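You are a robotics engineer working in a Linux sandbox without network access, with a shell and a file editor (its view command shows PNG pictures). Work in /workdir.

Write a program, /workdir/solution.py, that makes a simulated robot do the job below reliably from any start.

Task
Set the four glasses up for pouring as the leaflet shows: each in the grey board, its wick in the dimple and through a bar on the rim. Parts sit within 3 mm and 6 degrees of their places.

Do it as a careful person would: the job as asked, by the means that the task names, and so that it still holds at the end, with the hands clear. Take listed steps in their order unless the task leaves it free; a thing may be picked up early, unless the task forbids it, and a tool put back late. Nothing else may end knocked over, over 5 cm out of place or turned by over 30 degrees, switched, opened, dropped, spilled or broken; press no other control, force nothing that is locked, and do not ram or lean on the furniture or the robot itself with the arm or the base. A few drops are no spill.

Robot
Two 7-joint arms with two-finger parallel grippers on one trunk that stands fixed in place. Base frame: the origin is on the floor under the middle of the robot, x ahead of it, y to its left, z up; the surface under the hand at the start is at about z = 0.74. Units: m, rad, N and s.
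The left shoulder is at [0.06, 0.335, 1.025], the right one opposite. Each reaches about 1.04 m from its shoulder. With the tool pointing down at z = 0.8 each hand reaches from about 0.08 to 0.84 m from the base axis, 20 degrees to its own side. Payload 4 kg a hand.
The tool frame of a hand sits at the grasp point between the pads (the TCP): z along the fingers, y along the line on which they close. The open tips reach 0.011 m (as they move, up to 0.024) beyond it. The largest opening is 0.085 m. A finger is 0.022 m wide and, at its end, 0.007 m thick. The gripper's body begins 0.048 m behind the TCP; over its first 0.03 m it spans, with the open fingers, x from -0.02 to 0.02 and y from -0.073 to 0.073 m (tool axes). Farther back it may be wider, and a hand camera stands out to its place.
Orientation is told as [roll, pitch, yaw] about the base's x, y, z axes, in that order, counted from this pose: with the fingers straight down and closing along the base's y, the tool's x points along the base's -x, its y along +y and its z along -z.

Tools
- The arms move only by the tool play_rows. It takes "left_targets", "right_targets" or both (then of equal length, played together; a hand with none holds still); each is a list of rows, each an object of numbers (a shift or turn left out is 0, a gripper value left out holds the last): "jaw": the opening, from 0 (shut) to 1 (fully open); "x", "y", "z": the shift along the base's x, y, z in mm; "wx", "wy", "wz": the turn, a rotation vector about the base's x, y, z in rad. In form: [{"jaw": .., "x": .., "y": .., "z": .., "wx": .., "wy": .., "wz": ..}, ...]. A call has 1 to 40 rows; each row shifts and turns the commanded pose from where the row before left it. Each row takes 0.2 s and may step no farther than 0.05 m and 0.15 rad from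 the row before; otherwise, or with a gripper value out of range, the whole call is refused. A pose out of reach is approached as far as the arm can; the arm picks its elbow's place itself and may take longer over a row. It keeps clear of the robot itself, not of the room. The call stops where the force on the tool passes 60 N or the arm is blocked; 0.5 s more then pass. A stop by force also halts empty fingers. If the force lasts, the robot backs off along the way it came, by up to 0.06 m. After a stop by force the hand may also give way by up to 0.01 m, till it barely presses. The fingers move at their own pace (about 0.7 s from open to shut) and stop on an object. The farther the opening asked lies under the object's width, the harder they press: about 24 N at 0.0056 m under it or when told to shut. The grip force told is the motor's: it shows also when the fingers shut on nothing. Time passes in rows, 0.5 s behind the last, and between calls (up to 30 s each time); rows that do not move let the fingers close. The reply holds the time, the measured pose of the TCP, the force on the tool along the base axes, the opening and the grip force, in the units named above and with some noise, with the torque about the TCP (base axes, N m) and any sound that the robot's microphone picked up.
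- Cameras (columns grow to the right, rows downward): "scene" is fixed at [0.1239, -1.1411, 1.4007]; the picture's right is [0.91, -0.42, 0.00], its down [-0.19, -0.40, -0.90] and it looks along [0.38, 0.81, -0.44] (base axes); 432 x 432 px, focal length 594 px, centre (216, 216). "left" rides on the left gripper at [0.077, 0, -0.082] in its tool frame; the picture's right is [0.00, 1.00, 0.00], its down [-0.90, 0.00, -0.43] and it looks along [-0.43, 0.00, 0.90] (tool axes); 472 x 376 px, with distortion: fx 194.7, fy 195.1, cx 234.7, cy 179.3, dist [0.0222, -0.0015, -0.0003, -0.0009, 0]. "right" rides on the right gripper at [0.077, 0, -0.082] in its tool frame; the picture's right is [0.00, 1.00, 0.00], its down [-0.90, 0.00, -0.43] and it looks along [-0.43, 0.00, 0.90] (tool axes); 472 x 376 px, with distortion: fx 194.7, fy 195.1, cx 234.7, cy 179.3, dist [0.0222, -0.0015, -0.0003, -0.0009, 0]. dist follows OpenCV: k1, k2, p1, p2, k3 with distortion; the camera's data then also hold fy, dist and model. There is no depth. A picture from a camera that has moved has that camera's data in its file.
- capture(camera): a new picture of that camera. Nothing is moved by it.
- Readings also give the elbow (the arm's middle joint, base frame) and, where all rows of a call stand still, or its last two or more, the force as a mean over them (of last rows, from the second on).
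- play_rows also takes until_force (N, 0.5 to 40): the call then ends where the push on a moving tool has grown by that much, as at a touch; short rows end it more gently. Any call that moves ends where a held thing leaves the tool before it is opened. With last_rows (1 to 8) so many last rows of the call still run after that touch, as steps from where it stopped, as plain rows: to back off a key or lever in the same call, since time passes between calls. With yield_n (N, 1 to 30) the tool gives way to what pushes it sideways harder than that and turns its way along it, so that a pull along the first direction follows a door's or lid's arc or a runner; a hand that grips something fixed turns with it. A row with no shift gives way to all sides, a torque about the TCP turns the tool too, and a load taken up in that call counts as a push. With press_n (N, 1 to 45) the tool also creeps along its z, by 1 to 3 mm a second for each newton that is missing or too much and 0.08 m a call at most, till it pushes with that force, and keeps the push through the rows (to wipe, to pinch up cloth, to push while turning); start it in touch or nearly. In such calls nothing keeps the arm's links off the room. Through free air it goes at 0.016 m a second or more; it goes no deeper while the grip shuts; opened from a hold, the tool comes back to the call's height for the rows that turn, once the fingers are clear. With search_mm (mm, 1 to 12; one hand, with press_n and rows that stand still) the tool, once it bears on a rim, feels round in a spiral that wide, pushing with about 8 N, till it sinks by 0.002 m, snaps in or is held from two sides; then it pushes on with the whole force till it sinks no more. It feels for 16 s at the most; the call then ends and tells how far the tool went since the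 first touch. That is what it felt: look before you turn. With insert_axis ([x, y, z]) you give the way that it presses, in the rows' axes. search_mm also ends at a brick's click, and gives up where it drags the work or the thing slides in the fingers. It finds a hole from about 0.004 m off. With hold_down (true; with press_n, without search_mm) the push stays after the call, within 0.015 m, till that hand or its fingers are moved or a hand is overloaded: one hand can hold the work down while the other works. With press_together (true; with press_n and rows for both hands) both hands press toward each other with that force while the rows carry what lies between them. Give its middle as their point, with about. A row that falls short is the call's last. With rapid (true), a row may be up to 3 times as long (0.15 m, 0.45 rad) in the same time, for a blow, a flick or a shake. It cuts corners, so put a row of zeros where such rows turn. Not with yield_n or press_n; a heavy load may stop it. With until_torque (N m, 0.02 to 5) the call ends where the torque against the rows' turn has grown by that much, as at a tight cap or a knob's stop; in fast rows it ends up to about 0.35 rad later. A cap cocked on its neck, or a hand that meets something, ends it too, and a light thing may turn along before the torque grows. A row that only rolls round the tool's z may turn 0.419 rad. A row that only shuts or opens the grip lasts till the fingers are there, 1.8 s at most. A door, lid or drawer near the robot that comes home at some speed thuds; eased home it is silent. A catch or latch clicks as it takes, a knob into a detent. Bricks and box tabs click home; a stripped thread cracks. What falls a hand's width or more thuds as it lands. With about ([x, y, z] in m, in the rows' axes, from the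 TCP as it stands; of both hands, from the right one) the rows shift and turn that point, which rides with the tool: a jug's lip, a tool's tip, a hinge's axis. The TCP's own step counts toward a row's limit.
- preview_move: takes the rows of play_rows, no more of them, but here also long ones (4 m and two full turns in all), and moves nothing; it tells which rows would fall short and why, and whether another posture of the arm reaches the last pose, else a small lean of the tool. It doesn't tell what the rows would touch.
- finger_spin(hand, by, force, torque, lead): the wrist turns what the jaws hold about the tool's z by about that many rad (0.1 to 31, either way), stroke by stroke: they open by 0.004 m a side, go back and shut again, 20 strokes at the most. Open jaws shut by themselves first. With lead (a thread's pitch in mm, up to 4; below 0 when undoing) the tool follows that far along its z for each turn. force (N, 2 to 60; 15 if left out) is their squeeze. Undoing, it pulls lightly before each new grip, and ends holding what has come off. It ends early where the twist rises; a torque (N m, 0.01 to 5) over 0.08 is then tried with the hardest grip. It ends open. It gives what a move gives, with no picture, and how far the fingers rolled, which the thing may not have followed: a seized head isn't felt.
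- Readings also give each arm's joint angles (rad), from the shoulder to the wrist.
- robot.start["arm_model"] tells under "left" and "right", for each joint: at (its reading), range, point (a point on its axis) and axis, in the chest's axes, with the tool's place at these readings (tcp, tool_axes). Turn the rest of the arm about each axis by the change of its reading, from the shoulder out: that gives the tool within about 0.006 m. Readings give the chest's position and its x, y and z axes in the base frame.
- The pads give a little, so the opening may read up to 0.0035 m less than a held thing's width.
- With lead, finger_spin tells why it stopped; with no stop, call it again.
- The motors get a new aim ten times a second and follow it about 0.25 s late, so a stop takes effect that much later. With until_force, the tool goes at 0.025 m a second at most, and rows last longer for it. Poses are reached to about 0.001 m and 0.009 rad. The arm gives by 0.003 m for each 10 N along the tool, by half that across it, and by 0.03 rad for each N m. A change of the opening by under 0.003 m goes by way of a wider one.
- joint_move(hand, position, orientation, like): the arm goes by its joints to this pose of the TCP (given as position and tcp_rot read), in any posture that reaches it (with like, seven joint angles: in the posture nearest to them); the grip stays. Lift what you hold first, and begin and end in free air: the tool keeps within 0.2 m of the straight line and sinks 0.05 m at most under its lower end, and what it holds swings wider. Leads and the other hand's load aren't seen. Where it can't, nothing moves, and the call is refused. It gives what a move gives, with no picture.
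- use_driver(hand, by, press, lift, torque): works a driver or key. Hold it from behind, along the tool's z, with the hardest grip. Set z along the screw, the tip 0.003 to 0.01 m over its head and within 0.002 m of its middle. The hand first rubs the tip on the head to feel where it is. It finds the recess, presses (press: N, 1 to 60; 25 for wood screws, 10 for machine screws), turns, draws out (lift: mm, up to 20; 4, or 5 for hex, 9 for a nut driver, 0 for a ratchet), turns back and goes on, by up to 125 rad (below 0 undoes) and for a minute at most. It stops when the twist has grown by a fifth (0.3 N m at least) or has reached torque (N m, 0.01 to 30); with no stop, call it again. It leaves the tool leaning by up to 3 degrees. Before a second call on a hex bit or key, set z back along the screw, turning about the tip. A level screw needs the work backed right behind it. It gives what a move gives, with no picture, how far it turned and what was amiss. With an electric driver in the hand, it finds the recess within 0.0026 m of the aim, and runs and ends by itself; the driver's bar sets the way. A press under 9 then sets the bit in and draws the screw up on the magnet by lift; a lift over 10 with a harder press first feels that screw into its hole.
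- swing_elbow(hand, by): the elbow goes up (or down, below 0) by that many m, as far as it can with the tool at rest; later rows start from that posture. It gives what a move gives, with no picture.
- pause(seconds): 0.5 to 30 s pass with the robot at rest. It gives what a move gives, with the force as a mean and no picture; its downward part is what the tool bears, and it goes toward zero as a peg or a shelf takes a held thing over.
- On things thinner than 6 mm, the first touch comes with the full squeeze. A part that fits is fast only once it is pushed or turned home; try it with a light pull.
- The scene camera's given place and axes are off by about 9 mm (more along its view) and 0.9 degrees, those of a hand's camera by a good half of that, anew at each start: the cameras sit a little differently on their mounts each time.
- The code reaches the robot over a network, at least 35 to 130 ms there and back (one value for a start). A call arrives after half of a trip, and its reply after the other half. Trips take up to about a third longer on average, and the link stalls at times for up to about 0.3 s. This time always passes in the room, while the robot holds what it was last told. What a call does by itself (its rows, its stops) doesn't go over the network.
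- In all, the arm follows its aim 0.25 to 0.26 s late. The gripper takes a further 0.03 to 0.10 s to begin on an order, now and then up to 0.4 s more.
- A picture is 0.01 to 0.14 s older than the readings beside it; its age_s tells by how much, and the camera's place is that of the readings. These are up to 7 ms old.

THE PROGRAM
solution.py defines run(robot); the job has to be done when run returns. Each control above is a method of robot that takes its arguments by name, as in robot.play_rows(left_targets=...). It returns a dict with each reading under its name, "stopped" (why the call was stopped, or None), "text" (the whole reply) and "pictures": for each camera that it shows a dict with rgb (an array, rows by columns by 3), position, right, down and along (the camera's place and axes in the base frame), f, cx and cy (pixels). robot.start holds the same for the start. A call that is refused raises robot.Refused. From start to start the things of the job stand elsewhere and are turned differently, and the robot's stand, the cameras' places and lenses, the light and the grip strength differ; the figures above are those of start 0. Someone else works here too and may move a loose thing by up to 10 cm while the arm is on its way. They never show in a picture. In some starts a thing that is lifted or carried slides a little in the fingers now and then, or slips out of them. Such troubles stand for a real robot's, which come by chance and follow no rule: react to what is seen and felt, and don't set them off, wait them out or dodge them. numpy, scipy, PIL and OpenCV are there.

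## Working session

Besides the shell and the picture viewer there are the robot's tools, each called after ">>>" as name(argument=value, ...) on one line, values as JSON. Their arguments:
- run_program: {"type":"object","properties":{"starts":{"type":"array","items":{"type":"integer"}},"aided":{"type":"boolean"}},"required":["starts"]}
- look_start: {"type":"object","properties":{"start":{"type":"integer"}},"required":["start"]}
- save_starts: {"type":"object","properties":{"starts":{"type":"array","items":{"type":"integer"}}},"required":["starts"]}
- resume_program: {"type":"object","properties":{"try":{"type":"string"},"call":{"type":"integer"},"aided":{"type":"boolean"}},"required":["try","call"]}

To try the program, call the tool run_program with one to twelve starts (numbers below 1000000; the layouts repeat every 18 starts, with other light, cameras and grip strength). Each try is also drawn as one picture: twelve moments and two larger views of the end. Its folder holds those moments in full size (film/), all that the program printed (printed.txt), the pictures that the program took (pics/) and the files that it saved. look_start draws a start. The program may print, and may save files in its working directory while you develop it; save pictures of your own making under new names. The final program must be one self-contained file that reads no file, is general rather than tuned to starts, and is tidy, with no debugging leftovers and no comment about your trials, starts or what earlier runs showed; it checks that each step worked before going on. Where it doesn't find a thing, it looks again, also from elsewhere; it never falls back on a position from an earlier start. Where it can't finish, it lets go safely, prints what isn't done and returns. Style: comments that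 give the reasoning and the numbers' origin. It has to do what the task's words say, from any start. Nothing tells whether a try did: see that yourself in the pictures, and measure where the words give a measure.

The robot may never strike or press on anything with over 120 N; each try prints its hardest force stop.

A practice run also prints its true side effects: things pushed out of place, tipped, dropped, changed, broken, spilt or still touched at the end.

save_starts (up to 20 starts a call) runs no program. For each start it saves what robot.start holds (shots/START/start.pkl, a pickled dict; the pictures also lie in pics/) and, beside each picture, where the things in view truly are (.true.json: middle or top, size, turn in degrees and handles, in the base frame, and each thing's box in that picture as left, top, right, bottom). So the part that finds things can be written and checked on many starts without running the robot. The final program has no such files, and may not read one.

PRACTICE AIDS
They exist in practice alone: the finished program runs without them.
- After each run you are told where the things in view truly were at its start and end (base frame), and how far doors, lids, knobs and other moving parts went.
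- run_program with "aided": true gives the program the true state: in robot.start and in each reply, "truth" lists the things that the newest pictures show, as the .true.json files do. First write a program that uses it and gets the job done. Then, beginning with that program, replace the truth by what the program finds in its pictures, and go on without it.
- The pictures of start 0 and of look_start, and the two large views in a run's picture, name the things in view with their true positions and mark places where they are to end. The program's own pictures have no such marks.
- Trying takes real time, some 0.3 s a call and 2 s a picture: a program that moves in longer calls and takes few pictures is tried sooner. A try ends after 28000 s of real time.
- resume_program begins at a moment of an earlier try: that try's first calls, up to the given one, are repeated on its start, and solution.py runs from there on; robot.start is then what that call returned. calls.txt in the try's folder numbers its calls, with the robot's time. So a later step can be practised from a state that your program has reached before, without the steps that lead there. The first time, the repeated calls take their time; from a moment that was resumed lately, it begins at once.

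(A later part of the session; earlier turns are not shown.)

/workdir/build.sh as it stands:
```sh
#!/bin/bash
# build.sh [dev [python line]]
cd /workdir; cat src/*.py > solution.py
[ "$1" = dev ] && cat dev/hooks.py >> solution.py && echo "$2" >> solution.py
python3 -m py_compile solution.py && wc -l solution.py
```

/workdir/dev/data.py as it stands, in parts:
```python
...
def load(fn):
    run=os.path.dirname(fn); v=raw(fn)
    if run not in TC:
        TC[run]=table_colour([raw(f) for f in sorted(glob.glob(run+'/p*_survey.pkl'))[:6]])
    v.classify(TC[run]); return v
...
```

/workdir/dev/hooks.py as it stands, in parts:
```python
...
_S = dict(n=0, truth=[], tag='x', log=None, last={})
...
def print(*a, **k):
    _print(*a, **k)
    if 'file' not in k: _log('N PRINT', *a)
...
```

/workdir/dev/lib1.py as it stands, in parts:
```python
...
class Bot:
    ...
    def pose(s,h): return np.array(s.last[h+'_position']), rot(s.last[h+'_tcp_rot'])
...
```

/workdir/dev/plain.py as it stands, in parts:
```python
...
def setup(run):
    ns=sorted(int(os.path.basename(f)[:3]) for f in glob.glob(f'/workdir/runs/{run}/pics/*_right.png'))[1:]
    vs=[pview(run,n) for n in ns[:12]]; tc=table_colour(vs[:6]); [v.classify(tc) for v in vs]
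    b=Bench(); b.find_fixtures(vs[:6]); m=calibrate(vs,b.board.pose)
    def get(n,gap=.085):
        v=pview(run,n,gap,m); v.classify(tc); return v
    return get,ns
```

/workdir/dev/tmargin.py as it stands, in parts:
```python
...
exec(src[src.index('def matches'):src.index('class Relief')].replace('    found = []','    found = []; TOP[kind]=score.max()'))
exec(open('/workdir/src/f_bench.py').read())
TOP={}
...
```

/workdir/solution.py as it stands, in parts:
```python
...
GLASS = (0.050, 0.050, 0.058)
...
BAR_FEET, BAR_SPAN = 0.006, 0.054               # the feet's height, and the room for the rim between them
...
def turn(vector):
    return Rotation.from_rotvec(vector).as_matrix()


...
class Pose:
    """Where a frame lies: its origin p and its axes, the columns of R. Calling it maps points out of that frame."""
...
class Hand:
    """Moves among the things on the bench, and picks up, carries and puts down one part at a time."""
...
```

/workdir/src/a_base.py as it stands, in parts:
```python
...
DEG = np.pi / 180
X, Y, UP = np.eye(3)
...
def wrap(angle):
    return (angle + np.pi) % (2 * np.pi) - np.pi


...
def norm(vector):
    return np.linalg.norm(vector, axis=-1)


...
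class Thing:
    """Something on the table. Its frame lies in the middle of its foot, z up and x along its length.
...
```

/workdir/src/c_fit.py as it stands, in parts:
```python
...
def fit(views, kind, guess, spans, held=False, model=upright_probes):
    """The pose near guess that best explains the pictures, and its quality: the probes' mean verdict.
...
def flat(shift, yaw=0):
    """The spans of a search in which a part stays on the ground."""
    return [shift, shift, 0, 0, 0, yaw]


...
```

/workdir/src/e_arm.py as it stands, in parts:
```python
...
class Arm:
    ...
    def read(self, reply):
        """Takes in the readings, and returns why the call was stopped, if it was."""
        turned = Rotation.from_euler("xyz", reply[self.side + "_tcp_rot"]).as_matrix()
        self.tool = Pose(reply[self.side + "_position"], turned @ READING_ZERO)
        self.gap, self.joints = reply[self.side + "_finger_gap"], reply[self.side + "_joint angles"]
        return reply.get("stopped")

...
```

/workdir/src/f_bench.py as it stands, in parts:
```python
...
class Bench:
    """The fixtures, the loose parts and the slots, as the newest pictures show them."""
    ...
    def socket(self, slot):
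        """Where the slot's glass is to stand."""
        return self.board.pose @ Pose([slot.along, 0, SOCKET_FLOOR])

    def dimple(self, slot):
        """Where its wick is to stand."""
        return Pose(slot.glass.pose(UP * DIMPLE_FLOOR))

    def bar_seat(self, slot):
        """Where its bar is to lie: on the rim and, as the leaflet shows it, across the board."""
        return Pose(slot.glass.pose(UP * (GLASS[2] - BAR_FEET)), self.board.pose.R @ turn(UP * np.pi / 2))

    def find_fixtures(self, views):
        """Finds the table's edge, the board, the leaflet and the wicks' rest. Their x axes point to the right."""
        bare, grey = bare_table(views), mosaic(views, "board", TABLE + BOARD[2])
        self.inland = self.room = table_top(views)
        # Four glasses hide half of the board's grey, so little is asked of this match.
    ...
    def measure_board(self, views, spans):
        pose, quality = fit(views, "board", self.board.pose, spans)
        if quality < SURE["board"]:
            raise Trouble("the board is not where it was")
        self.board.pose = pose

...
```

```bash
cd /workdir && cat dev/plain.py; ls runs | wc -l; ls runs | head -80 | tr '\n' ' '; ls runs/*/log.txt 2>/dev/null | tail -30 | tr '\n' ' '
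```

```text
exec(open('/workdir/dev/data.py').read())
import json
for f in sorted(glob.glob('/workdir/src/[e-i]_*.py')): exec(compile(open(f).read(),f,'exec'),G)
CAMR=np.array([[0,1,0],[-np.cos(np.arcsin(.4298)),0,-.4298],[-.4298,0,np.cos(np.arcsin(.4298))]]).T
def pview(run,n,gap=.085,mount=Pose()):
    j=json.load(open(f'/workdir/runs/{run}/pics/{n:03d}_right.json')); j['rgb']=cv2.imread(f'/workdir/runs/{run}/pics/{n:03d}_right.png')[...,::-1]
    R=Rotation.from_matrix(np.array([j['right'],j['down'],j['along']]).T).as_matrix()@CAMR.T
    v=View(j,Pose(np.array(j['position'])-R@CAMERA,R),gap,mount); v.name=f'xxxx{n}'; return v
def setup(run):
    ns=sorted(int(os.path.basename(f)[:3]) for f in glob.glob(f'/workdir/runs/{run}/pics/*_right.png'))[1:]
    vs=[pview(run,n) for n in ns[:12]]; tc=table_colour(vs[:6]); [v.classify(tc) for v in vs]
    b=Bench(); b.find_fixtures(vs[:6]); m=calibrate(vs,b.board.pose)
    def get(n,gap=.085):
        v=pview(run,n,gap,m); v.classify(tc); return v
    return get,ns
101
002_start13 003_start4 004_start4 005_start1 006_start1 007_start0 007_start11 007_start13 007_start15 007_start16 007_start6 008_start2 008_start6 009_start10 009_start12 009_start14 009_start17 009_start24 009_start3 009_start5 009_start7 009_start8 009_start9 010_start8 011_start8 012_start12 013_start6 014_start10 014_start12 014_start6 014_start8 015_start10 015_start12 015_start6 015_start8 016_start12 017_start0 017_start1 017_start2 017_start3 018_start4 018_start5 018_start7 019_start7 020_start11 020_start13 020_start9 021_start14 021_start16 022_start101 022_start102 022_start103 022_start104 023_start101 023_start102 023_start104 024_start5 025_start1 025_start2 025_start21 026_start1 027_start1 028_start19 028_start20 028_start22 029_start22 029_start33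 029_start35 030_start40 030_start53 030_start58 031_start200 031_start201 031_start203 031_start204 031_start205 032_start206 032_start207 032_start208 032_start209 runs/020_start11/log.txt runs/020_start13/log.txt runs/020_start9/log.txt runs/021_start14/log.txt runs/021_start16/log.txt runs/023_start101/log.txt runs/023_start102/log.txt runs/023_start104/log.txt runs/024_start5/log.txt runs/025_start1/log.txt runs/025_start2/log.txt runs/025_start21/log.txt runs/026_start1/log.txt runs/027_start1/log.txt runs/028_start19/log.txt runs/028_start20/log.txt runs/028_start22/log.txt runs/029_start22/log.txt runs/029_start33/log.txt runs/029_start35/log.txt runs/030_start40/log.txt runs/030_start53/log.txt runs/030_start58/log.txt runs/031_start200/log.txt runs/031_start201/log.txt runs/031_start203/log.txt runs/031_start204/log.txt runs/031_start205/log.txt runs/035_start204/log.txt runs/035_start220/log.txt 
```

```bash
cd /workdir && cat > dev/tend.py <<'EOF'
import sys
exec(open('/workdir/dev/plain.py').read())
np.set_printoptions(precision=1, suppress=True, linewidth=200)
for run in sys.argv[1:]:
    get,ns=setup(run)
    b=Bench(); vs=[get(n) for n in ns[:6]]; b.find_fixtures(vs); b.measure_board(vs,flat(.01,.04))
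    last=ns[-8:]; out=[]
    print(run,'board',b.board.pose.p*1e3,round(b.board.pose.yaw/DEG,2))
    for i,slot in enumerate(b.slots[::-1]):
        vv=[get(n,.026) for n in last[2*i:2*i+2]]
        s=b.socket(slot)
        g,q=fit(vv,slot.kind,s,flat(.002)); slot.glass=Thing(slot.kind,g)
        seat=b.bar_seat(slot)
        p,q2=fit(vv,'bar',seat,flat(.004,.15))
        w,q3=fit(vv,'wick',b.dimple(slot),[0,0,0,.04,.04,0],model=stub_probes)
        print('   socket',s.p[:2]*1e3,'glass-socket',(g.p-s.p)[:2]*1e3,'bar-socket',(p.p-s.p)[:2]*1e3,'|%.1f|'%(norm((p.p-s.p)[:2])*1e3),'bar-glass',(p.p-g.p)[:2]*1e3,'|%.1f|'%(norm((p.p-g.p)[:2])*1e3),'wick@bar-socket',(w(UP*.06)-s.p)[:2]*1e3,'dyaw %.1f'%(wrap(p.yaw-seat.yaw)/DEG),'q %.2f %.2f %.2f'%(q,q2,q3),flush=True)
EOF
(python3 dev/tend.py 036_start302 036_start303 036_start305 036_start306 036_start308 036_start309 > v/e1.txt 2>&1 &
python3 dev/tend.py 036_start310 036_start311 036_start312 036_start313 036_start314 036_start317 > v/e2.txt 2>&1; wait); cat v/e1.txt v/e2.txt
```

```text
036_start302 board [ 631.4 -170.2  740. ] -90.02
   socket [ 631.3 -290.2] glass-socket [0.9 0.1] bar-socket [ 0.3 -0.7] |0.8| bar-glass [-0.6 -0.9] |1.1| wick@bar-socket [ 0.4 -0.9] dyaw -0.3 q 0.31 0.68 0.75
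   socket [ 631.4 -210.2] glass-socket [-1.3 -1.4] bar-socket [-2.3 -2.3] |3.2| bar-glass [-1.  -0.9] |1.4| wick@bar-socket [-1.7 -2. ] dyaw -0.0 q 0.29 0.67 0.63
   socket [ 631.4 -130.2] glass-socket [-0.4 -1.2] bar-socket [ 0.3 -1.2] |1.3| bar-glass [ 0.7 -0.1] |0.7| wick@bar-socket [ 0.4 -0.8] dyaw 0.3 q 0.33 0.68 0.64
   socket [631.4 -50.2] glass-socket [-0.6 -0.3] bar-socket [-0.6 -0.5] |0.8| bar-glass [-0.  -0.2] |0.2| wick@bar-socket [-0.2 -0.5] dyaw -0.1 q 0.32 0.65 0.74
036_start303 board [ 580.2 -120.3  740. ] -90.13
   socket [ 579.9 -240.3] glass-socket [ 2.2 -0.1] bar-socket [-1.  -0.7] |1.2| bar-glass [-3.2 -0.7] |3.3| wick@bar-socket [ 0.9 -0.3] dyaw -0.1 q 0.26 0.65 0.77
   socket [ 580.1 -160.3] glass-socket [-0.8 -0.6] bar-socket [-1.4 -0.7] |1.6| bar-glass [-0.7 -0.1] |0.7| wick@bar-socket [-0.9 -0.5] dyaw -0.3 q 0.28 0.68 0.63
   socket [580.3 -80.3] glass-socket [-1.4 -0.8] bar-socket [-2.2 -0.9] |2.4| bar-glass [-0.8 -0.1] |0.8| wick@bar-socket [-2.  -0.3] dyaw 0.0 q 0.24 0.67 0.65
   socket [580.5  -0.3] glass-socket [ 1.  -1.2] bar-socket [-1.3 -0.5] |1.3| bar-glass [-2.3  0.8] |2.4| wick@bar-socket [ 0.2 -0.7] dyaw 0.4 q 0.26 0.66 0.76
036_start305 board [ 680.2 -220.3  740. ] -89.96
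   socket [ 680.3 -340.3] glass-socket [1.5 0.1] bar-socket [ 0.1 -0.4] |0.4| bar-glass [-1.4 -0.5] |1.5| wick@bar-socket [1.4 0.1] dyaw -0.3 q 0.30 0.67 0.76
   socket [ 680.3 -260.3] glass-socket [-0. -1.] bar-socket [-1.3 -2.5] |2.8| bar-glass [-1.3 -1.6] |2.0| wick@bar-socket [-0.5 -1.9] dyaw 0.3 q 0.26 0.68 0.68
   socket [ 680.2 -180.3] glass-socket [-0.2 -1.9] bar-socket [-0.2 -2. ] |2.0| bar-glass [ 0. -0.] |0.1| wick@bar-socket [-0.5 -1.4] dyaw -0.2 q 0.30 0.69 0.68
   socket [ 680.2 -100.3] glass-socket [ 1.2 -1.3] bar-socket [-1.5 -1.2] |1.9| bar-glass [-2.7  0. ] |2.7| wick@bar-socket [ 0.1 -0.7] dyaw -0.0 q 0.30 0.68 0.76
036_start306 board [ 730.3 -120.5  740. ] -90.03
   socket [ 730.2 -240.5] glass-socket [ 1.6 -0.3] bar-socket [-1.4 -1.3] |1.9| bar-glass [-3. -1.] |3.1| wick@bar-socket [ 0.6 -0.2] dyaw -0.1 q 0.32 0.66 0.76
   socket [ 730.3 -160.5] glass-socket [-0.2 -0.5] bar-socket [-1.5 -0.4] |1.5| bar-glass [-1.3  0.2] |1.3| wick@bar-socket [-0.3 -0. ] dyaw -0.1 q 0.32 0.68 0.68
   socket [730.3 -80.5] glass-socket [-0.3 -0.7] bar-socket [-1.5 -0.4] |1.6| bar-glass [-1.3  0.3] |1.3| wick@bar-socket [-1.1  0.1] dyaw -0.6 q 0.30 0.67 0.65
   socket [730.3  -0.5] glass-socket [1.2 0. ] bar-socket [-0.4 -0.1] |0.5| bar-glass [-1.6 -0.1] |1.6| wick@bar-socket [0.8 0.7] dyaw -0.0 q 0.30 0.68 0.78
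036_start308 board [ 629.9 -220.1  740. ] -89.95
   socket [ 630.  -340.1] glass-socket [ 0.7 -0.4] bar-socket [-1.4 -1.9] |2.3| bar-glass [-2.1 -1.5] |2.6| wick@bar-socket [-0.1 -0.8] dyaw -0.3 q 0.30 0.68 0.76
   socket [ 630.  -260.1] glass-socket [-0.  -0.2] bar-socket [-1.  -1.1] |1.5| bar-glass [-1.  -0.9] |1.3| wick@bar-socket [-0.5 -0.3] dyaw -0.0 q 0.28 0.66 0.64
   socket [ 629.9 -180.1] glass-socket [-1.9 -0.2] bar-socket [-2.4 -0.2] |2.4| bar-glass [-0.4 -0. ] |0.4| wick@bar-socket [-1.5  0.3] dyaw 0.2 q 0.31 0.69 0.67
   socket [ 629.8 -100.1] glass-socket [ 1.  -1.5] bar-socket [ 0.2 -0.6] |0.6| bar-glass [-0.8  0.9] |1.2| wick@bar-socket [ 0.6 -0.1] dyaw 0.1 q 0.29 0.67 0.77
036_start309 board [ 680.5 -219.5  740. ] -89.94
   socket [ 680.6 -339.5] glass-socket [ 0.9 -0.7] bar-socket [-1.2 -2. ] |2.3| bar-glass [-2.1 -1.3] |2.5| wick@bar-socket [-0.3 -1.1] dyaw -0.1 q 0.36 0.66 0.76
   socket [ 680.5 -259.5] glass-socket [-2.1 -1.7] bar-socket [-3.  -2.2] |3.7| bar-glass [-0.9 -0.4] |1.0| wick@bar-socket [-2.1 -1.3] dyaw 0.1 q 0.29 0.68 0.68
   socket [ 680.4 -179.5] glass-socket [-2.2 -0.9] bar-socket [-2.6 -0.9] |2.8| bar-glass [-0.4 -0.1] |0.4| wick@bar-socket [-1.6 -0.9] dyaw -0.1 q 0.31 0.69 0.68
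   socket [680.4 -99.5] glass-socket [ 1.6 -1.1] bar-socket [ 0.5 -0.5] |0.8| bar-glass [-1.   0.5] |1.2| wick@bar-socket [ 0.8 -0.2] dyaw -0.4 q 0.33 0.68 0.77
036_start310 board [ 630.9 -170.2  740. ] -90.05
   socket [ 630.8 -290.2] glass-socket [1.2 0.2] bar-socket [-1.2 -0.8] |1.4| bar-glass [-2.3 -0.9] |2.5| wick@bar-socket [ 0.9 -0.2] dyaw -0.0 q 0.35 0.67 0.76
   socket [ 630.9 -210.2] glass-socket [-1.7 -0.6] bar-socket [-1.9 -0.8] |2.0| bar-glass [-0.2 -0.2] |0.3| wick@bar-socket [-1.  -0.1] dyaw -0.8 q 0.31 0.70 0.65
   socket [ 631.  -130.2] glass-socket [-0.5 -0.3] bar-socket [-1.2 -0.2] |1.2| bar-glass [-0.7  0.1] |0.7| wick@bar-socket [-1.3  0.4] dyaw 0.2 q 0.27 0.69 0.65
   socket [631.  -50.2] glass-socket [-0.5 -0.3] bar-socket [-0.3 -0.7] |0.7| bar-glass [ 0.2 -0.4] |0.5| wick@bar-socket [0.1 0.2] dyaw 0.3 q 0.36 0.67 0.76
036_start311 board [ 630.7 -119.9  740. ] -90.02
   socket [ 630.6 -239.9] glass-socket [0.9 0.3] bar-socket [ 0.1 -1.2] |1.2| bar-glass [-0.8 -1.5] |1.7| wick@bar-socket [0.2 0.2] dyaw -0.1 q 0.33 0.67 0.76
   socket [ 630.7 -159.9] glass-socket [-2.3  0.8] bar-socket [-3.1  0.7] |3.2| bar-glass [-0.8 -0. ] |0.8| wick@bar-socket [-2.3  0.6] dyaw -0.1 q 0.27 0.67 0.65
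   socket [630.7 -79.9] glass-socket [-0.  1.] bar-socket [-0.7  1.6] |1.7| bar-glass [-0.7  0.6] |0.9| wick@bar-socket [-0.1  1.3] dyaw 0.2 q 0.29 0.68 0.64
   socket [630.7   0.1] glass-socket [1.2 0.7] bar-socket [-1.2 -0.8] |1.4| bar-glass [-2.4 -1.4] |2.8| wick@bar-socket [-0.1  0.9] dyaw -0.1 q 0.31 0.68 0.76
036_start312 board [ 730.  -169.6  740. ] -90.02
   socket [ 730.  -289.6] glass-socket [ 1.4 -0.4] bar-socket [-1.2 -1.4] |1.9| bar-glass [-2.6 -1. ] |2.8| wick@bar-socket [ 0.9 -1. ] dyaw 0.2 q 0.31 0.65 0.77
   socket [ 730.  -209.6] glass-socket [-0.4 -1.3] bar-socket [-2.4 -1. ] |2.6| bar-glass [-2.1  0.3] |2.1| wick@bar-socket [-1.1 -1.1] dyaw -0.1 q 0.30 0.66 0.66
   socket [ 730.  -129.6] glass-socket [-0.5  0. ] bar-socket [-0.6 -0.3] |0.7| bar-glass [-0.1 -0.3] |0.3| wick@bar-socket [-0.2  0.2] dyaw -0.6 q 0.29 0.66 0.66
   socket [730.1 -49.6] glass-socket [ 1.4 -1.1] bar-socket [ 1.1 -0. ] |1.1| bar-glass [-0.3  1.1] |1.1| wick@bar-socket [ 1.2 -0.5] dyaw 0.5 q 0.32 0.66 0.76
036_start313 board [ 680.1 -119.2  740. ] -89.99
   socket [ 680.1 -239.2] glass-socket [ 1.6 -1. ] bar-socket [-0.4  0.1] |0.4| bar-glass [-2.   1.1] |2.3| wick@bar-socket [ 1.  -0.2] dyaw 0.1 q 0.31 0.65 0.77
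   socket [ 680.1 -159.2] glass-socket [-1.1 -0. ] bar-socket [-1.8  0.8] |2.0| bar-glass [-0.8  0.8] |1.1| wick@bar-socket [-1.8 -0.1] dyaw -0.0 q 0.27 0.67 0.67
   socket [680.1 -79.2] glass-socket [-0.9  0. ] bar-socket [-1.6  1. ] |1.9| bar-glass [-0.7  1. ] |1.3| wick@bar-socket [-0.9  0.7] dyaw 0.6 q 0.26 0.65 0.67
   socket [680.1   0.8] glass-socket [ 1.4 -0.3] bar-socket [0.6 1.3] |1.4| bar-glass [-0.8  1.6] |1.8| wick@bar-socket [1.1 0.5] dyaw -0.1 q 0.34 0.65 0.78
036_start314 board [ 630.1 -120.1  740. ] -89.95
   socket [ 630.2 -240.1] glass-socket [-0.8 -0.3] bar-socket [-1.  -1.2] |1.5| bar-glass [-0.2 -0.9] |0.9| wick@bar-socket [-0.1 -0. ] dyaw -0.5 q 0.31 0.66 0.77
   socket [ 630.2 -160.1] glass-socket [-1.3 -0.7] bar-socket [-1.5 -1.1] |1.9| bar-glass [-0.2 -0.4] |0.5| wick@bar-socket [-1.6 -0.4] dyaw -0.0 q 0.28 0.67 0.64
   socket [630.1 -80.1] glass-socket [-2.  -0.4] bar-socket [-1.5 -0.3] |1.5| bar-glass [0.5 0.1] |0.5| wick@bar-socket [-2.   0.2] dyaw -0.1 q 0.30 0.69 0.66
   socket [630.   -0.1] glass-socket [ 0.5 -0.3] bar-socket [-0.2 -0.3] |0.3| bar-glass [-0.7  0. ] |0.7| wick@bar-socket [0.6 0.9] dyaw -0.2 q 0.29 0.66 0.75
036_start317 board [ 730.3 -219.8  740. ] -90.03
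   socket [ 730.2 -339.8] glass-socket [ 1.1 -0.9] bar-socket [-1.6  0.6] |1.7| bar-glass [-2.7  1.5] |3.1| wick@bar-socket [0.3 0.5] dyaw 0.0 q 0.30 0.62 0.77
   socket [ 730.2 -259.8] glass-socket [-0.3 -0.6] bar-socket [-1.  -0.1] |1.0| bar-glass [-0.8  0.5] |0.9| wick@bar-socket [-0.4 -0.3] dyaw -0.1 q 0.32 0.63 0.59
   socket [ 730.3 -179.8] glass-socket [-0.2 -0.3] bar-socket [-0.3  0.4] |0.5| bar-glass [-0.2  0.7] |0.7| wick@bar-socket [-0.3 -0.1] dyaw 0.0 q 0.30 0.63 0.66
   socket [730.3 -99.8] glass-socket [ 0.8 -1.4] bar-socket [-1.1 -0.8] |1.4| bar-glass [-2.   0.6] |2.1| wick@bar-socket [ 0.2 -0.6] dyaw -0.1 q 0.30 0.63 0.77
```

```bash
cd /workdir && cat > dev/tbias.py <<'EOF'
import re,glob,collections,numpy as np,sys
np.set_printoptions(precision=2,suppress=True)
D=collections.defaultdict(list)
for f in sorted(sum([glob.glob(f'/workdir/runs/{p}*/log.txt') for p in sys.argv[1:]],[])):
    for l in open(f):
        m=re.match(r'N (\w+) (\w+) \[(.*?)\].*q=(\S+) err \[(.*?)\]',l)
        if m:
            e=np.array(m[5].split(),float)
            if np.linalg.norm(e)<6 and float(m[4])>.2: D[m[1],m[2]].append(e)
for k,v in sorted(D.items()):
    v=np.array(v); print(k,len(v),'mean',v.mean(0),'sd',v.std(0),'max',np.linalg.norm(v[:,:2],axis=1).max().round(1))
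EOF
python3 dev/tbias.py 02 03; grep -c "err \[" runs/03*/log.txt; python3 - <<'EOF'
import pickle,glob
f=sorted(glob.glob('/workdir/runs/031_start200/*.pkl'))
print(len(f))
if f:
    d=pickle.load(open(f[-1],'rb')); print(d.get('truth'))
EOF
```

```text
('check_board', 'board') 45 mean [0.07 0.11 0.5 ] sd [0.55 0.36 0.  ] max 1.4
('find_fixtures', 'rest') 112 mean [0.38 0.31 0.5 ] sd [1.11 0.94 0.  ] max 5.5
('find_upright', 'amber') 85 mean [ 0.15 -0.41  0.09] sd [0.83 0.8  0.61] max 3.6
('find_upright', 'bar') 380 mean [-0.06  0.69  0.5 ] sd [0.57 0.51 0.  ] max 3.6
('find_upright', 'frosted') 71 mean [-0.63  0.22  0.06] sd [0.62 0.71 0.47] max 2.7
('find_upright', 'wick') 422 mean [0.28 0.39 0.5 ] sd [0.82 0.44 0.  ] max 2.3
('look_at_load', 'amber') 89 mean [-0.03  0.01 -1.52] sd [0.53 0.48 0.61] max 1.5
('look_at_load', 'bar') 74 mean [ 0.21 -0.01 -0.07] sd [0.61 0.35 0.44] max 1.5
('look_at_load', 'frosted') 88 mean [-0.29  0.03 -1.07] sd [0.54 0.42 0.44] max 1.9
('look_at_load', 'wick') 77 mean [-0.73  0.05 -0.2 ] sd [0.53 0.46 0.41] max 2.4
('measure_board', 'board') 163 mean [0.21 0.14 0.5 ] sd [0.42 0.66 0.  ] max 2.7
('measure_glass', 'amber') 75 mean [ 0.07 -0.1   0.  ] sd [0.62 0.61 0.  ] max 2.9
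('measure_glass', 'frosted') 77 mean [-0.75  0.07  0.  ] sd [0.46 0.55 0.  ] max 2.2
('read_slot', 'amber') 276 mean [-0.21 -0.09  0.  ] sd [0.71 0.55 0.  ] max 2.2
('read_slot', 'bar') 174 mean [-0.65 -0.01  0.5 ] sd [0.58 0.47 0.  ] max 2.1
('read_slot', 'frosted') 293 mean [-0.83  0.02  0.  ] sd [0.53 0.42 0.  ] max 2.3
('read_slot', 'wick') 338 mean [-0.41  0.32  0.37] sd [0.6  0.54 0.33] max 2.1
('refind', 'amber') 119 mean [ 0.38  0.07 -0.05] sd [0.76 0.46 0.27] max 3.4
('refind', 'bar') 196 mean [0.15 0.11 0.44] sd [0.52 0.6  0.49] max 2.6
('refind', 'frosted') 128 mean [ 0.33 -0.08  0.03] sd [0.78 0.65 0.17] max 5.1
('refind', 'wick') 232 mean [-0.05  0.14  0.53] sd [0.81 0.53 0.72] max 4.2
('stray', 'amber') 5 mean [ 0.1  -0.28 -0.6 ] sd [0.5  0.42 0.74] max 1.4
('stray', 'bar') 8 mean [ 0.32  0.09 -0.56] sd [1.19 1.41 1.91] max 3.8
('stray', 'frosted') 8 mean [0.4  0.12 0.12] sd [0.69 0.41 0.33] max 1.3
('stray', 'wick') 32 mean [0.16 0.63 1.19] sd [0.93 0.69 2.  ] max 3.2
runs/030_start40/log.txt:114
runs/030_start53/log.txt:136
runs/030_start58/log.txt:114
runs/031_start200/log.txt:146
runs/031_start201/log.txt:184
runs/031_start203/log.txt:116
runs/031_start204/log.txt:112
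runs/031_start205/log.txt:112
runs/035_start204/log.txt:43
runs/035_start220/log.txt:46
101
[{'name': 'amber glass', 'centre': [0.631, -0.1, 0.781], 'size': [0.05, 0.049, 0.058], 'yaw': -159.0, 'tilt': 0, 'foot_top_z': [0.752, 0.81]}, {'name': 'tabbed wick', 'centre': [0.631, -0.101, 0.803], 'size': [0.015, 0.015, 0.095], 'yaw': -40.0, 'tilt': 0, 'foot_top_z': [0.756, 0.851]}, {'name': 'wick bar', 'centre': [0.631, -0.339, 0.811], 'size': [0.068, 0.018, 0.015], 'yaw': -180.0, 'tilt': 0, 'foot_top_z': [0.804, 0.819]}, {'name': 'frosted glass', 'centre': [0.631, -0.26, 0.781], 'size': [0.05, 0.049, 0.058], 'yaw': -76.0, 'tilt': 0, 'foot_top_z': [0.752, 0.81]}, {'name': 'tabbed wick', 'centre': [0.631, -0.179, 0.803], 'size': [0.015, 0.015, 0.095], 'yaw': -41.0, 'tilt': 0, 'foot_top_z': [0.756, 0.851]}, {'name': 'wick bar', 'centre': [0.63, -0.261, 0.811], 'size': [0.068, 0.018, 0.015], 'yaw': 180.0, 'tilt': 0, 'foot_top_z': [0.804, 0.819]}, {'name': 'frosted glass', 'centre': [0.63, -0.18, 0.781], 'size': [0.05, 0.049, 0.058], 'yaw': 161.0, 'tilt': 0, 'foot_top_z': [0.752, 0.81]}, {'name': 'tabbed wick', 'centre': [0.631, -0.261, 0.803], 'size': [0.015, 0.015, 0.095], 'yaw': -41.0, 'tilt': 0, 'foot_top_z': [0.756, 0.851]}, {'name': 'wick bar', 'centre': [0.63, -0.101, 0.811], 'size': [0.068, 0.018, 0.015], 'yaw': 179.0, 'tilt': 0, 'foot_top_z': [0.804, 0.819]}, {'name': 'amber glass', 'centre': [0.631, -0.34, 0.781], 'size': [0.05, 0.049, 0.058], 'yaw': -31.0, 'tilt': 0, 'foot_top_z': [0.752, 0.81]}, {'name': 'tabbed wick', 'centre': [0.631, -0.34, 0.804], 'size': [0.015, 0.015, 0.095], 'yaw': -71.0, 'tilt': 0, 'foot_top_z': [0.756, 0.851]}, {'name': 'wick bar', 'centre': [0.63, -0.179, 0.811], 'size': [0.068, 0.018, 0.015], 'yaw': 180.0, 'tilt': 0, 'foot_top_z': [0.804, 0.819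]}, {'name': 'pouring board', 'centre': [0.63, -0.22, 0.752], 'size': [0.33, 0.092, 0.025], 'yaw': -90.0, 'tilt': 0, 'foot_top_z': [0.74, 0.765]}, {'name': 'wick rest', 'centre': [0.479, -0.181, 0.746], 'size': [0.17, 0.04, 0.013], 'yaw': -69.0, 'tilt': 0, 'foot_top_z': [0.74, 0.753]}, {'name': 'leaflet', 'centre': [0.908, -0.24, 0.873], 'size': [0.42, 0.193, 0.265], 'yaw': -88.0, 'tilt': 0, 'foot_top_z': [0.74, 1.005]}, {'name': 'gift tray', 'centre': [0.602, 0.325, 0.755], 'size': [0.3, 0.32, 0.03], 'yaw': -90.0, 'tilt': 0, 'foot_top_z': [0.74, 0.77]}]
```

```bash
cd /workdir && cat > dev/tbar3.py <<'EOF'
import re,glob,collections,numpy as np,sys
np.set_printoptions(precision=2,suppress=True)
rows=[]
for f in sorted(sum([glob.glob(f'/workdir/runs/{p}*/log.txt') for p in sys.argv[1:]],[])):
    g=None; laid=False; board=None; held=None
    for l in open(f):
        m=re.match(r'N (\w+) (\w+) \[(.*?)\].*q=(\S+) err \[(.*?)\]',l)
        h=re.search(r'HELD bar \[(.*?)\]',l)
        if h and 'n=3' in l: held=np.array(h[1].split(),float)
        if l.startswith('N touch_down bar'): laid=True
        if not m: continue
        p=np.array(m[3].split(),float)[:2]; e=np.array(m[5].split(),float)[:2]
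        if m[2]=='board': board=(p,p-e)
        if m[1]=='measure_glass': g=(p,p-e,m[2]); laid=False
        if m[1]=='read_slot' and m[2]=='bar' and laid and float(m[4])>.4 and board:
            laid=False; t=p-e
            k=min((-120,-40,40,120),key=lambda k:abs(board[1][1]+k-t[1])); s=board[1]+[0,k]; sm=board[0]+[0,k]
            rows.append(np.r_[t-g[0],t-g[1],t-s,(sm-g[0])/2,p-g[0],g[2]=='frosted'])
r=np.array(rows); print(len(r))
def st(n,v): d=np.linalg.norm(v,axis=1); print(f'{n:28s} mean',v.mean(0),'sd',v.std(0),'rms %.2f'%np.sqrt((d**2).mean()),'worst',np.sort(d)[-5:])
for name,sel in (('all',r[:,-1]>=0),('frosted',r[:,-1]==1),('amber',r[:,-1]==0)):
    x=r[sel]; print(name,len(x))
    st('true bar - aim',x[:,0:2]); st('measured bar - aim',x[:,8:10]); st('now: bar - glass',x[:,2:4]); st('now: bar - socket',x[:,4:6])
    st('mid: bar - glass',x[:,2:4]+x[:,6:8]); st('mid: bar - socket',x[:,4:6]+x[:,6:8])
    st('sock: bar - glass',x[:,2:4]+2*x[:,6:8]); st('sock: bar - socket',x[:,4:6]+2*x[:,6:8])
EOF
python3 dev/tbar3.py 02 03
```

```text
73
all 73
true bar - aim               mean [-0.22 -0.08] sd [0.54 0.49] rms 0.77 worst [1.3  1.33 1.36 1.4  1.81]
measured bar - aim           mean [-0.89 -0.15] sd [0.58 0.42] rms 1.15 worst [1.75 1.8  1.94 1.96 2.18]
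now: bar - glass             mean [-0.58 -0.08] sd [0.74 0.68] rms 1.16 worst [2.   2.   2.   2.   2.24]
now: bar - socket            mean [-0.01 -0.22] sd [0.79 0.82] rms 1.15 worst [2.   2.24 2.24 2.24 2.24]
mid: bar - glass             mean [-0.53  0.17] sd [0.71 0.64] rms 1.11 worst [1.92 1.96 1.96 2.09 2.1 ]
mid: bar - socket            mean [0.03 0.03] sd [0.63 0.67] rms 0.92 worst [1.56 1.56 1.74 2.21 2.66]
sock: bar - glass            mean [-0.48  0.42] sd [0.85 0.82] rms 1.35 worst [2.24 2.33 2.36 2.46 2.62]
sock: bar - socket           mean [0.08 0.29] sd [0.68 0.73] rms 1.04 worst [1.68 2.12 2.19 2.2  3.2 ]
frosted 38
true bar - aim               mean [-0.24 -0.12] sd [0.57 0.52] rms 0.82 worst [1.2  1.3  1.36 1.4  1.81]
measured bar - aim           mean [-0.92 -0.13] sd [0.52 0.44] rms 1.16 worst [1.61 1.62 1.65 1.68 1.8 ]
now: bar - glass             mean [-0.92  0.  ] sd [0.62 0.65] rms 1.29 worst [2.   2.   2.   2.   2.24]
now: bar - socket            mean [-0.47 -0.29] sd [0.6  0.89] rms 1.20 worst [2.   2.   2.24 2.24 2.24]
mid: bar - glass             mean [-0.66  0.3 ] sd [0.69 0.64] rms 1.19 worst [1.92 1.96 1.96 2.09 2.1 ]
mid: bar - socket            mean [-0.21  0.01] sd [0.57 0.75] rms 0.96 worst [1.48 1.51 1.56 2.21 2.66]
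sock: bar - glass            mean [-0.4   0.59] sd [0.81 0.9 ] rms 1.40 worst [2.19 2.2  2.33 2.46 2.62]
sock: bar - socket           mean [0.05 0.31] sd [0.63 0.86] rms 1.11 worst [1.68 1.68 2.19 2.2  3.2 ]
amber 35
true bar - aim               mean [-0.21 -0.04] sd [0.52 0.45] rms 0.71 worst [1.13 1.22 1.22 1.28 1.33]
measured bar - aim           mean [-0.85 -0.16] sd [0.64 0.41] rms 1.15 worst [1.6  1.75 1.94 1.96 2.18]
now: bar - glass             mean [-0.2  -0.17] sd [0.67 0.7 ] rms 1.00 worst [1.41 1.41 1.41 1.41 1.41]
now: bar - socket            mean [ 0.49 -0.14] sd [0.65 0.72] rms 1.10 worst [1.41 1.41 1.41 2.   2.24]
mid: bar - glass             mean [-0.38  0.03] sd [0.71 0.61] rms 1.01 worst [1.47 1.48 1.48 1.61 1.63]
mid: bar - socket            mean [0.3  0.06] sd [0.59 0.56] rms 0.87 worst [1.25 1.33 1.35 1.56 1.74]
sock: bar - glass            mean [-0.57  0.24] sd [0.89 0.69] rms 1.28 worst [1.84 1.86 1.96 2.24 2.36]
sock: bar - socket           mean [0.12 0.27] sd [0.72 0.57] rms 0.96 worst [1.39 1.5  1.52 1.57 2.12]
```

```bash
cd /workdir && python3 - <<'EOF'
p='src/f_bench.py'; s=open(p).read()
old='''        """Where its bar is to lie: on the rim and, as the leaflet shows it, across the board."""
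        return Pose(slot.glass.pose(UP * (GLASS[2] - BAR_FEET)), self.board.pose.R @ turn(UP * np.pi / 2))
'''
new='''        """Where its bar is to lie: on the rim and, as the leaflet shows it, across the board.

        The glass may stand 1 mm off its socket's middle. Halfway between the two, the bar is close to both.
        """
        middle = (slot.glass.pose.p + self.socket(slot).p) / 2
        return Pose(middle + UP * (GLASS[2] - BAR_FEET), self.board.pose.R @ turn(UP * np.pi / 2))
'''
assert old in s; open(p,'w').write(s.replace(old,new))
EOF
cat >> dev/hooks.py <<'EOF'


# pretend that a laid bar fails its check, till it has been picked up again
REJECT = None
_read = Bench.read_slot
def _read2(s, slot, views):
    _read(s, slot, views)
    if REJECT is not None and slot is s.slots[REJECT] and not _S.get('repicked'): slot.bar = None
Bench.read_slot = _read2
_pick3 = Hand.pick
def _pick4(s, thing, grasp):
    r = _pick3(s, thing, grasp); _S['repicked'] = True; return r
Hand.pick = _pick4
EOF
./build.sh dev "REJECT = 2; ROUNDS = 4"; sed -n 575,700p solution.py; sed -n 990,1150p solution.py
```

```text
1788 solution.py
    return found


class Relief:
    """How high things stand over each cell of the table."""

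    def __init__(self, things):
        clouds = [thing.pose(piece) for thing in things for piece in pieces(thing.kind)]
        self.heights = np.full(CELLS.shape[:2], TABLE, np.float32)
        for piece in sorted(clouds, key=lambda piece: piece[:, 2].max()):
            hull = cv2.convexHull(np.ascontiguousarray(cell_of(piece)[:, ::-1]))
            cv2.fillConvexPoly(self.heights, hull, piece[:, 2].max())
        self.widened = {}

    def within(self, margin):
        """The greatest height within margin of each cell."""
        if margin not in self.widened:
            self.widened[margin] = cv2.dilate(self.heights, disc(round(margin / CELL)))
        return self.widened[margin]

    def clear(self, margin):
        """The cells that have nothing within margin of them."""
        return self.within(margin) < TABLE + 0.001

    def lift(self, points, margin):
        """How far the points must rise to pass over everything within margin of them."""
        cells = cell_of(points)
        return (self.within(margin)[cells[..., 0], cells[..., 1]] - points[..., 2]).max(-1)


# --------------------------------------------------------------------------------------- parts that have fallen

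TRACES = dict(amber="amber", frosted="frosted", wick="stem", bar="wood")      # the layer that shows each kind
# The attitudes in which a part comes to rest on level ground. A wick lies on its tab's edge and its end.
LIES = dict(amber=[turn(Y * tip * DEG) for tip in (0, 90, 180)],
            wick=[turn(Y * tip * DEG) for tip in (0, 93.6)],
            bar=[turn(X * tip * DEG) for tip in (0, 90, 180, 270)])
LIES["frosted"] = LIES["amber"]


def hunches(views, kind, known, allowed, low, high, pitch):
    """Poses between the corners low and high, best first, in which the part fills a place that looks like it.

    Each view votes for or against each voxel, unless a known thing or the floor shows there.
    """
    voxels = grid(*[np.arange(start, end, pitch, dtype=np.float32) for start, end in zip(low, high)])
    clouds = [thing.pose(piece) for thing in known for piece in pieces(thing.kind)]
    table, votes = CELLS[allowed ^ ndimage.binary_erosion(allowed)] + UP * TABLE, 0
    for view in views:
        telling = view.covered([table], 0) & ~view.covered(clouds, 2) & ~view.hidden
        votes = votes + np.nan_to_num(view.sample((2 * view.layers[TRACES[kind]] - 1) * telling, voxels))
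    votes *= allowed[tuple(np.moveaxis(cell_of(voxels), -1, 0))]
    spots, size = voxels[votes > 1.2], np.array(SIZES[kind])        # it takes two views to fix a place
    if len(spots) < 5:
        return []
    # Any two such voxels may lie on the part's long axis. A pose scores the mean vote within the part's core.
    random = np.random.default_rng(0)
    first, second = spots[random.integers(len(spots), size=(2, 500000))]
    pairs = np.flatnonzero(abs(norm(second - first) / size.max() - 0.6) < 0.4)[:30000]
    along = unit(second[pairs] - first[pairs])
    across = unit(np.cross(along, random.normal(size=along.shape)))
    turns = np.roll(np.stack([along, across, np.cross(along, across)], -1), size.argmax(), -1)
    middles = (first[pairs] + second[pairs]) / 2 + along * random.normal(0, 0.15 * size.max(), (len(pairs), 1))
    core = grid(*[np.linspace(-0.45, 0.45, 9) * side if side == size.max() else [-0.3 * side, 0.3 * side]
                  for side in size]).reshape(-1, 3)
    places = (middles[:, None] + core @ turns.transpose(0, 2, 1) - low) / pitch
    scores = ndimage.map_coordinates(votes, np.moveaxis(places, -1, 0), order=1, mode="grid-constant", cval=-1).mean(1)
    return [Pose(middles[i], turns[i]) @ Pose(-UP * size[2] / 2) for i in np.argsort(-scores)[:16] if scores[i] > 0.4]


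def grounded(kind, middle, R):
    """The pose of a part with that attitude whose middle is over that point of the table."""
    pose = Pose(middle, R) @ Pose(-UP * SIZES[kind][2] / 2)
    return pose.shifted(UP * (TABLE - pose(np.vstack(pieces(kind)))[:, 2].min()))


def settle(kind, pose):
    """The pose made exact where it is nearly one of rest, since the fingertips must pass 1 mm over the table.

    Nearly means within what a free fit may be off: 7 mm in height and 10 degrees, less for the long wick.
    """
    middle, R = pose(UP * SIZES[kind][2] / 2), pose.R
    if kind != "bar":       # round about its axis, so its y may be laid level
        R = turn(UP * np.arctan2(R[1, 2], R[0, 2])) @ turn(Y * pose.tilt)
    for lie in LIES[kind]:
        level = Pose(R=R @ lie.T)
        resting = Thing(kind, grounded(kind, middle, turn(UP * level.yaw) @ lie))
        if level.tilt < (6 if kind == "wick" else 10) * DEG and abs(resting.middle[2] - middle[2]) < 0.007:
            return resting.pose
    return Pose(middle, R) @ Pose(-UP * SIZES[kind][2] / 2)


def ways_up(kind, pose):
    """A hunch only tells where the long axis lies. A glass has a heavy foot, and does not land on its rim."""
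    turns = [pose.R @ turn(X * tip * DEG) for tip in range(0, 360, 90 if kind == "bar" else 180)]
    if kind in ORDER:
        turns = [np.eye(3)] + [R for R in turns if R[2, 2] > -0.4]
    return [Pose(Thing(kind, pose).middle, R) @ Pose(-UP * SIZES[kind][2] / 2) for R in turns]


def fit_stray(views, kind, guesses):
    """The best of many fits in all six freedoms, and its quality. The probes follow the pose from pass to pass."""
    fits = [(pose, 0) for guess in guesses for pose in ways_up(kind, guess)][:16]
    for keep, shift in ((len(fits), 0.008), (4, 0.005), (2, 0.003)):
        spans = [shift] * 3 + [shift / (0.08 if kind == "wick" else 0.02)] * 3      # turns that move its ends as far
        fits = sorted((fit(views, kind, pose, spans, model=stray_probes) for pose, _ in fits[:keep]),
                      key=lambda entry: -entry[1])
    return fits[0]


# ----------------------------------------------------------------------------------------------------- the arms

FLIP = np.diag([1.0, -1, -1])                 # tool axes with the fingers down and the camera ahead
READING_ZERO = np.diag([-1.0, 1, -1])         # tool axes at which tcp_rot reads zero
CAMERA = np.array([0.077, 0, -0.082])         # in the tool frame
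WRIST = 0.3095                                # from the TCP back to the wrist's bend (arm_model)
REACH = 0.722                                 # shoulder to wrist: the links' 0.735, less a margin
FOLDED = 0.29                                 # the same: 0.24 with the elbow at its stop, and a margin
FULL_GAP = 0.085

# These are the right arm's; the left one's are their mirror images.
SHOULDER = (0.06, -0.335, 1.025)
PARK = (0.33, -0.45, 1.05)                    # before its own shoulder, out of the other arm's way
HOME = (0.46, -0.25, 1.03)                    # above everything on the table
HOME_JOINTS = (0.35, 0.1, 0.0, 1.95, 0.15, 0.65, -0.35)       # elbow up, wrist in mid travel
LOOKING_DOWN = 25 * DEG                       # the lean at which the camera looks straight down

# ---------------------------------------------------------------------------------------------- grasps and ways

APPROACH = 0.06     # a grasp is come at from this far above, with the tips over any glass


class Grasp:
    """The tool's pose in a part's frame, the part's width there, and the opening to come with."""

    def __init__(self, point, pad, azimuth, lean, width, opening, roll=0):
        """The grasp puts the point pad of the tool frame on the part's point. Its angles are in degrees."""
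        R = attitude(azimuth * DEG, lean * DEG, roll * DEG)
        self.tool, self.width, self.opening = Pose(np.array(point) - R @ pad, R), width, opening


def grasps(kind):
    """Ways to hold an upright part so that the camera sees it and it can be put in its place."""
    if kind in ORDER:
        # Deep enough to bear a slide, with the tips clear of the board. A strong lean adds reach.
        return [Grasp([0, 0, 0.039], [0, 0, 0.008], azimuth, lean, GLASS[0], 0.075)
                for azimuth in range(0, 360, 15) for lean in (15, 25, 35, 45, 55, 65)]
    if kind == "wick":
        # The tips stay above the glass's rim. With more lean, the fingers would hide the tab.
        return [Grasp([0, 0, 0.081], [0.004, 0, 0.012], azimuth, 15, WICK[0], 0.03) for azimuth in range(0, 360, 15)]
    found = []
    for azimuth, lean in itertools.product((0, 90, 180, 270), (15, 25, 35)):
        # By its sides, the tips must stay above the rim; by its ends they pass outside the glass.
        width, behind, height = (BAR[0], 0.006, 0.004) if azimuth % 180 else (BAR[1], 0.009, 0.0075)
        corner = turn(UP * azimuth * DEG) @ [-behind, 0, height]
        found.append(Grasp(corner, [-0.011, 0, fingertip(width)], azimuth, lean, width, width + 0.016))
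    return found


def stray_grasps(kind):
    """Ways to hold a part that lies anyhow. A quarter turn about the closing line rights it or brings that nearer."""
    if kind in ORDER:
        return [Grasp([0, 0, height], [0, 0, 0.008], azimuth, lean, GLASS[0], 0.07)
                for height in (0.035, 0.047) for azimuth in range(0, 360, 30) for lean in range(-180, 180, 15)]
    if kind == "wick":
        # Near the tab, a lying wick's stem is 5 mm over the table; the tips' corner passes 3.3 mm beyond its axis.
        leans = np.array([lean for lean in range(-135, 136, 15) if abs(lean) >= 45])
        beyond = (0.0033 - 0.011 * abs(np.cos(leans * DEG))) / abs(np.sin(leans * DEG))
        lying = [Grasp([0, 0, height], [0, 0, fingertip(0) - depth], azimuth, lean, WICK[0], 0.018)
                 for height in (0.035, 0.05, 0.065, 0.08, 0.088) for azimuth in (0, 180)
                 for lean, depth in zip(leans, beyond)]
        leaning = [Grasp([0, 0, 0.08], [0, 0, 0.016], azimuth, lean, WICK[0], 0.022)
                   for azimuth in range(0, 360, 30) for lean in range(-45, 46, 15)]
        # Close beside the board or the rest, there is only room to pinch the tab, 3 mm above the stem's axis.
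        tabs = [Grasp([0, 0, TAB / 2], [aside, 0, fingertip(0) + 0.003], azimuth, 0, TAB, 0.014, roll)
                for aside in (0, -0.008, 0.008) for azimuth in (90, 270) for roll in (-90, 90)]
        return lying + leaning + tabs
    # With the bar's middle 2.5 mm beyond the tips, these clear the table at a lean of 45 degrees either way.
    ends = [Grasp([0, 0, BAR[2] / 2], [0, 0, fingertip(BAR[0]) + 0.0025], azimuth, lean, BAR[0], FULL_GAP)
            for azimuth in (90, 270) for lean in range(-180, 180, 15)]
    sides = [Grasp([along, 0, 0.0105], [0, 0, fingertip(BAR[1]) - 0.001], azimuth, lean, BAR[1], 0.03)
             for along in (0, -0.025, 0.025) for azimuth in (0, 180) for lean in range(-180, 180, 15)]
    # One that lies on its side and is hemmed in can still be pinched by its top and underside, between the feet.
    flats = [Grasp([along, 0, 0.0105], [0, 0, fingertip(0) - 0.005], azimuth, lean, BAR[2] - BAR_FEET, 0.022, roll)
             for along in (0, -0.013, 0.013) for azimuth in (0, 180) for roll in (-90, 90) for lean in (-15, 0, 15)]
    return ends + sides + flats


class Planner:
    """Judges poses of one arm's hand among the given things."""

    def __init__(self, arm, things):
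        self.arm, self.relief = arm, Relief(things)

    def strain(self, pose, grasp):
        """How awkward it is to hold a part at that pose; infinite where the hand would not reach or would touch.

        A millimetre less of clearance counts like 5 degrees of lean or 33 degrees of azimuth.
        """
        tool = pose @ grasp.tool
        azimuth, lean, roll = angles(tool.R) / DEG
        in_travel = -100 < azimuth < 200 and abs(roll) < 30 and abs(lean) < 66      # what the wrist's joints allow
        if in_travel and FOLDED < self.arm.stretch(tool.shifted(UP * APPROACH)) < REACH:
            points = tool(hand_points(grasp.opening))
            for margin in (0.018, 0.012, 0.008, 0.004):
                if self.relief.lift(points, margin) < -0.001:
                    return (0.018 - margin) * 1000 + 0.03 * abs(azimuth) + 0.2 * abs(lean - 15) + 0.2 * abs(roll)
        return np.inf

    def easiest_goal(self, grasp, goals, origin):
        """Cost and goal. 10 cm more of carrying count like 3 mm less of clearance."""
        options = [(self.strain(goal, grasp) + 30 * norm(goal.p - origin), goal) for goal in goals]
        return min(options, key=cost_of, default=(np.inf, None))

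    def plan(self, thing, choices, goals, at_goal):
        """The cost of the easiest way to take a part to one of the goals, with its grasp and that goal."""
        best = (np.inf, None, None)
        for cost, grasp in sorted(((self.strain(thing.pose, grasp), grasp) for grasp in choices), key=cost_of):
            if cost >= best[0]:
                break
            more, goal = at_goal.easiest_goal(grasp, goals, thing.pose.p)
            if cost + more < best[0]:
                best = (cost + more, grasp, goal)
        return best

    def righting_goals(self, thing, choices, spots):
        """Sets of goals for a stray part, best first: upright, then one more grasp away from upright, then two.

        Failing that, it is put down as it lies, and then falls flat.
        """
        spins = (0,) if thing.kind == "bar" else (0, np.pi)       # a round part may lie either side up
        lying = [turn(UP * yaw * DEG) @ lie @ turn(UP * spin)
                 for yaw in range(0, 360, 30) for lie in LIES[thing.kind][1:] for spin in spins]
        goals = [all_round(Pose(spot)) for spot in spots]
        yield sum(goals, [])
        for _ in range(2):
            options = []
            for number, spot in enumerate(spots):
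                onward = [(self.easiest_goal(grasp, goals[number], spot)[0], grasp) for grasp in choices]
                onward = [option for option in onward if option[0] < np.inf]
                for pose in (grounded(thing.kind, spot, R) for R in lying):
                    cost = min((more + self.strain(pose, grasp) for more, grasp in onward), default=np.inf)
                    options.append((cost, number, pose))
            # Only the easiest are kept, as the part will not come to lie exactly as planned.
            options = sorted((option for option in options if option[0] < np.inf), key=cost_of)[:40]
            goals = [[pose for _, at, pose in options if at == number] for number in range(len(spots))]
            yield sum(goals, [])
        yield [grounded(thing.kind, spot, pose.R) for spot in spots for pose in all_round(thing.pose)]

    def righting_move(self, thing, spots):
        """The grasp and goal of the first move toward standing on one of the spots, or None."""
        choices = stray_grasps(thing.kind)
        choices_now = [grasp for grasp in choices if self.strain(thing.pose, grasp) < np.inf]
        for goals in self.righting_goals(thing, choices, spots) if choices_now else ():
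            cost, grasp, goal = self.plan(thing, choices_now, goals, self)
            if cost < np.inf:
                return grasp, goal
        return None


def cost_of(option):
    """Options are tuples that begin with their cost."""
    return option[0]


def all_round(pose):
    """The pose, turned about the vertical in steps of 15 degrees."""
    return [Pose(pose.p, turn(UP * yaw * DEG) @ pose.R) for yaw in range(0, 360, 15)]


def arch(way, points, relief, clearance):
    """Lifts a way so that the points pass that far over all within 16 mm of them, rising and sinking only once.

    That is a little more than the way's step, so that nothing slips through between two poses.
    """
    lifts = ndimage.maximum_filter1d([max(0, relief.lift(pose(points), 0.016) + clearance) for pose in way], 3)
    heights = lifts + [pose.p[2] for pose in way]
    heights = np.minimum(np.maximum.accumulate(heights), np.maximum.accumulate(heights[::-1])[::-1])
    return [Pose([*pose.p[:2], height], pose.R) for pose, height in zip(way, heights)]


# ----------------------------------------------------------------------------------------------- handling parts

# Where the right hand can lean far to all sides, and where both hands reach.
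WORK_PLACES = dict(right=(0.62, -0.25), left=(0.55, 0.0))
```

>>> resume_program(try="036_start302", call=473, aided=true)

```text
start 302: the program ran to its end; ended at 988 s after 148 calls; force stops 0; side effects: none; picture: runs/037_start302/film.png
truly, at the start (base frame, m): amber glass middle [0.425, -0.038, 0.769], turned 141.0 degrees; tabbed wick middle [0.509, -0.141, 0.795], turned -84.0 degrees; wick bar middle [0.541, -0.391, 0.747], turned -90.0 degrees; frosted glass middle [0.734, 0.095, 0.769], turned 178.0 degrees; tabbed wick middle [0.513, -0.183, 0.795], turned -84.0 degrees; wick bar middle [0.516, -0.507, 0.747], turned 34.0 degrees; frosted glass middle [0.484, 0.073, 0.769], turned -155.0 degrees; tabbed wick middle [0.517, -0.225, 0.795], turned -84.0 degrees; wick bar middle [0.647, -0.391, 0.747], turned 126.0 degrees; amber glass middle [0.537, -0.044, 0.769], turned 80.0 degrees; tabbed wick middle [0.521, -0.266, 0.795], turned -84.0 degrees; wick bar middle [0.747, -0.458, 0.747], turned -8.0 degrees; wick rest middle [0.515, -0.204, 0.746], turned -84.0 degrees; pouring board middle [0.63, -0.17, 0.752], turned -90.0 degrees; gift tray middle [0.602, 0.375, 0.755], turned -90.0 degrees; leaflet middle [0.86, -0.201, 0.873], turned -91.0 degrees
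truly, at the end (base frame, m): amber glass middle [0.631, -0.29, 0.781], turned -173.0 degrees; tabbed wick middle [0.631, -0.05, 0.803], turned -41.0 degrees; wick bar middle [0.631, -0.05, 0.811], turned -180.0 degrees; frosted glass middle [0.63, -0.211, 0.781], turned -136.0 degrees; tabbed wick middle [0.631, -0.13, 0.803], turned -41.0 degrees; wick bar middle [0.63, -0.212, 0.811], turned 179.0 degrees; frosted glass middle [0.631, -0.13, 0.781], turned -110.0 degrees; tabbed wick middle [0.629, -0.211, 0.804], turned -40.0 degrees; wick bar middle [0.631, -0.131, 0.811], turned 0.0 degrees; amber glass middle [0.63, -0.05, 0.781], turned 105.0 degrees; tabbed wick middle [0.631, -0.29, 0.803], turned -83.0 degrees; wick bar middle [0.631, -0.29, 0.811], turned 0.0 degrees; wick rest middle [0.515, -0.204, 0.746], turned -84.0 degrees; pouring board middle [0.63, -0.17, 0.752], turned -90.0 degrees; gift tray middle [0.602, 0.375, 0.755], turned -90.0 degrees; leaflet middle [0.86, -0.201, 0.873], turned -91.0 degrees
All four glasses are set up.
```

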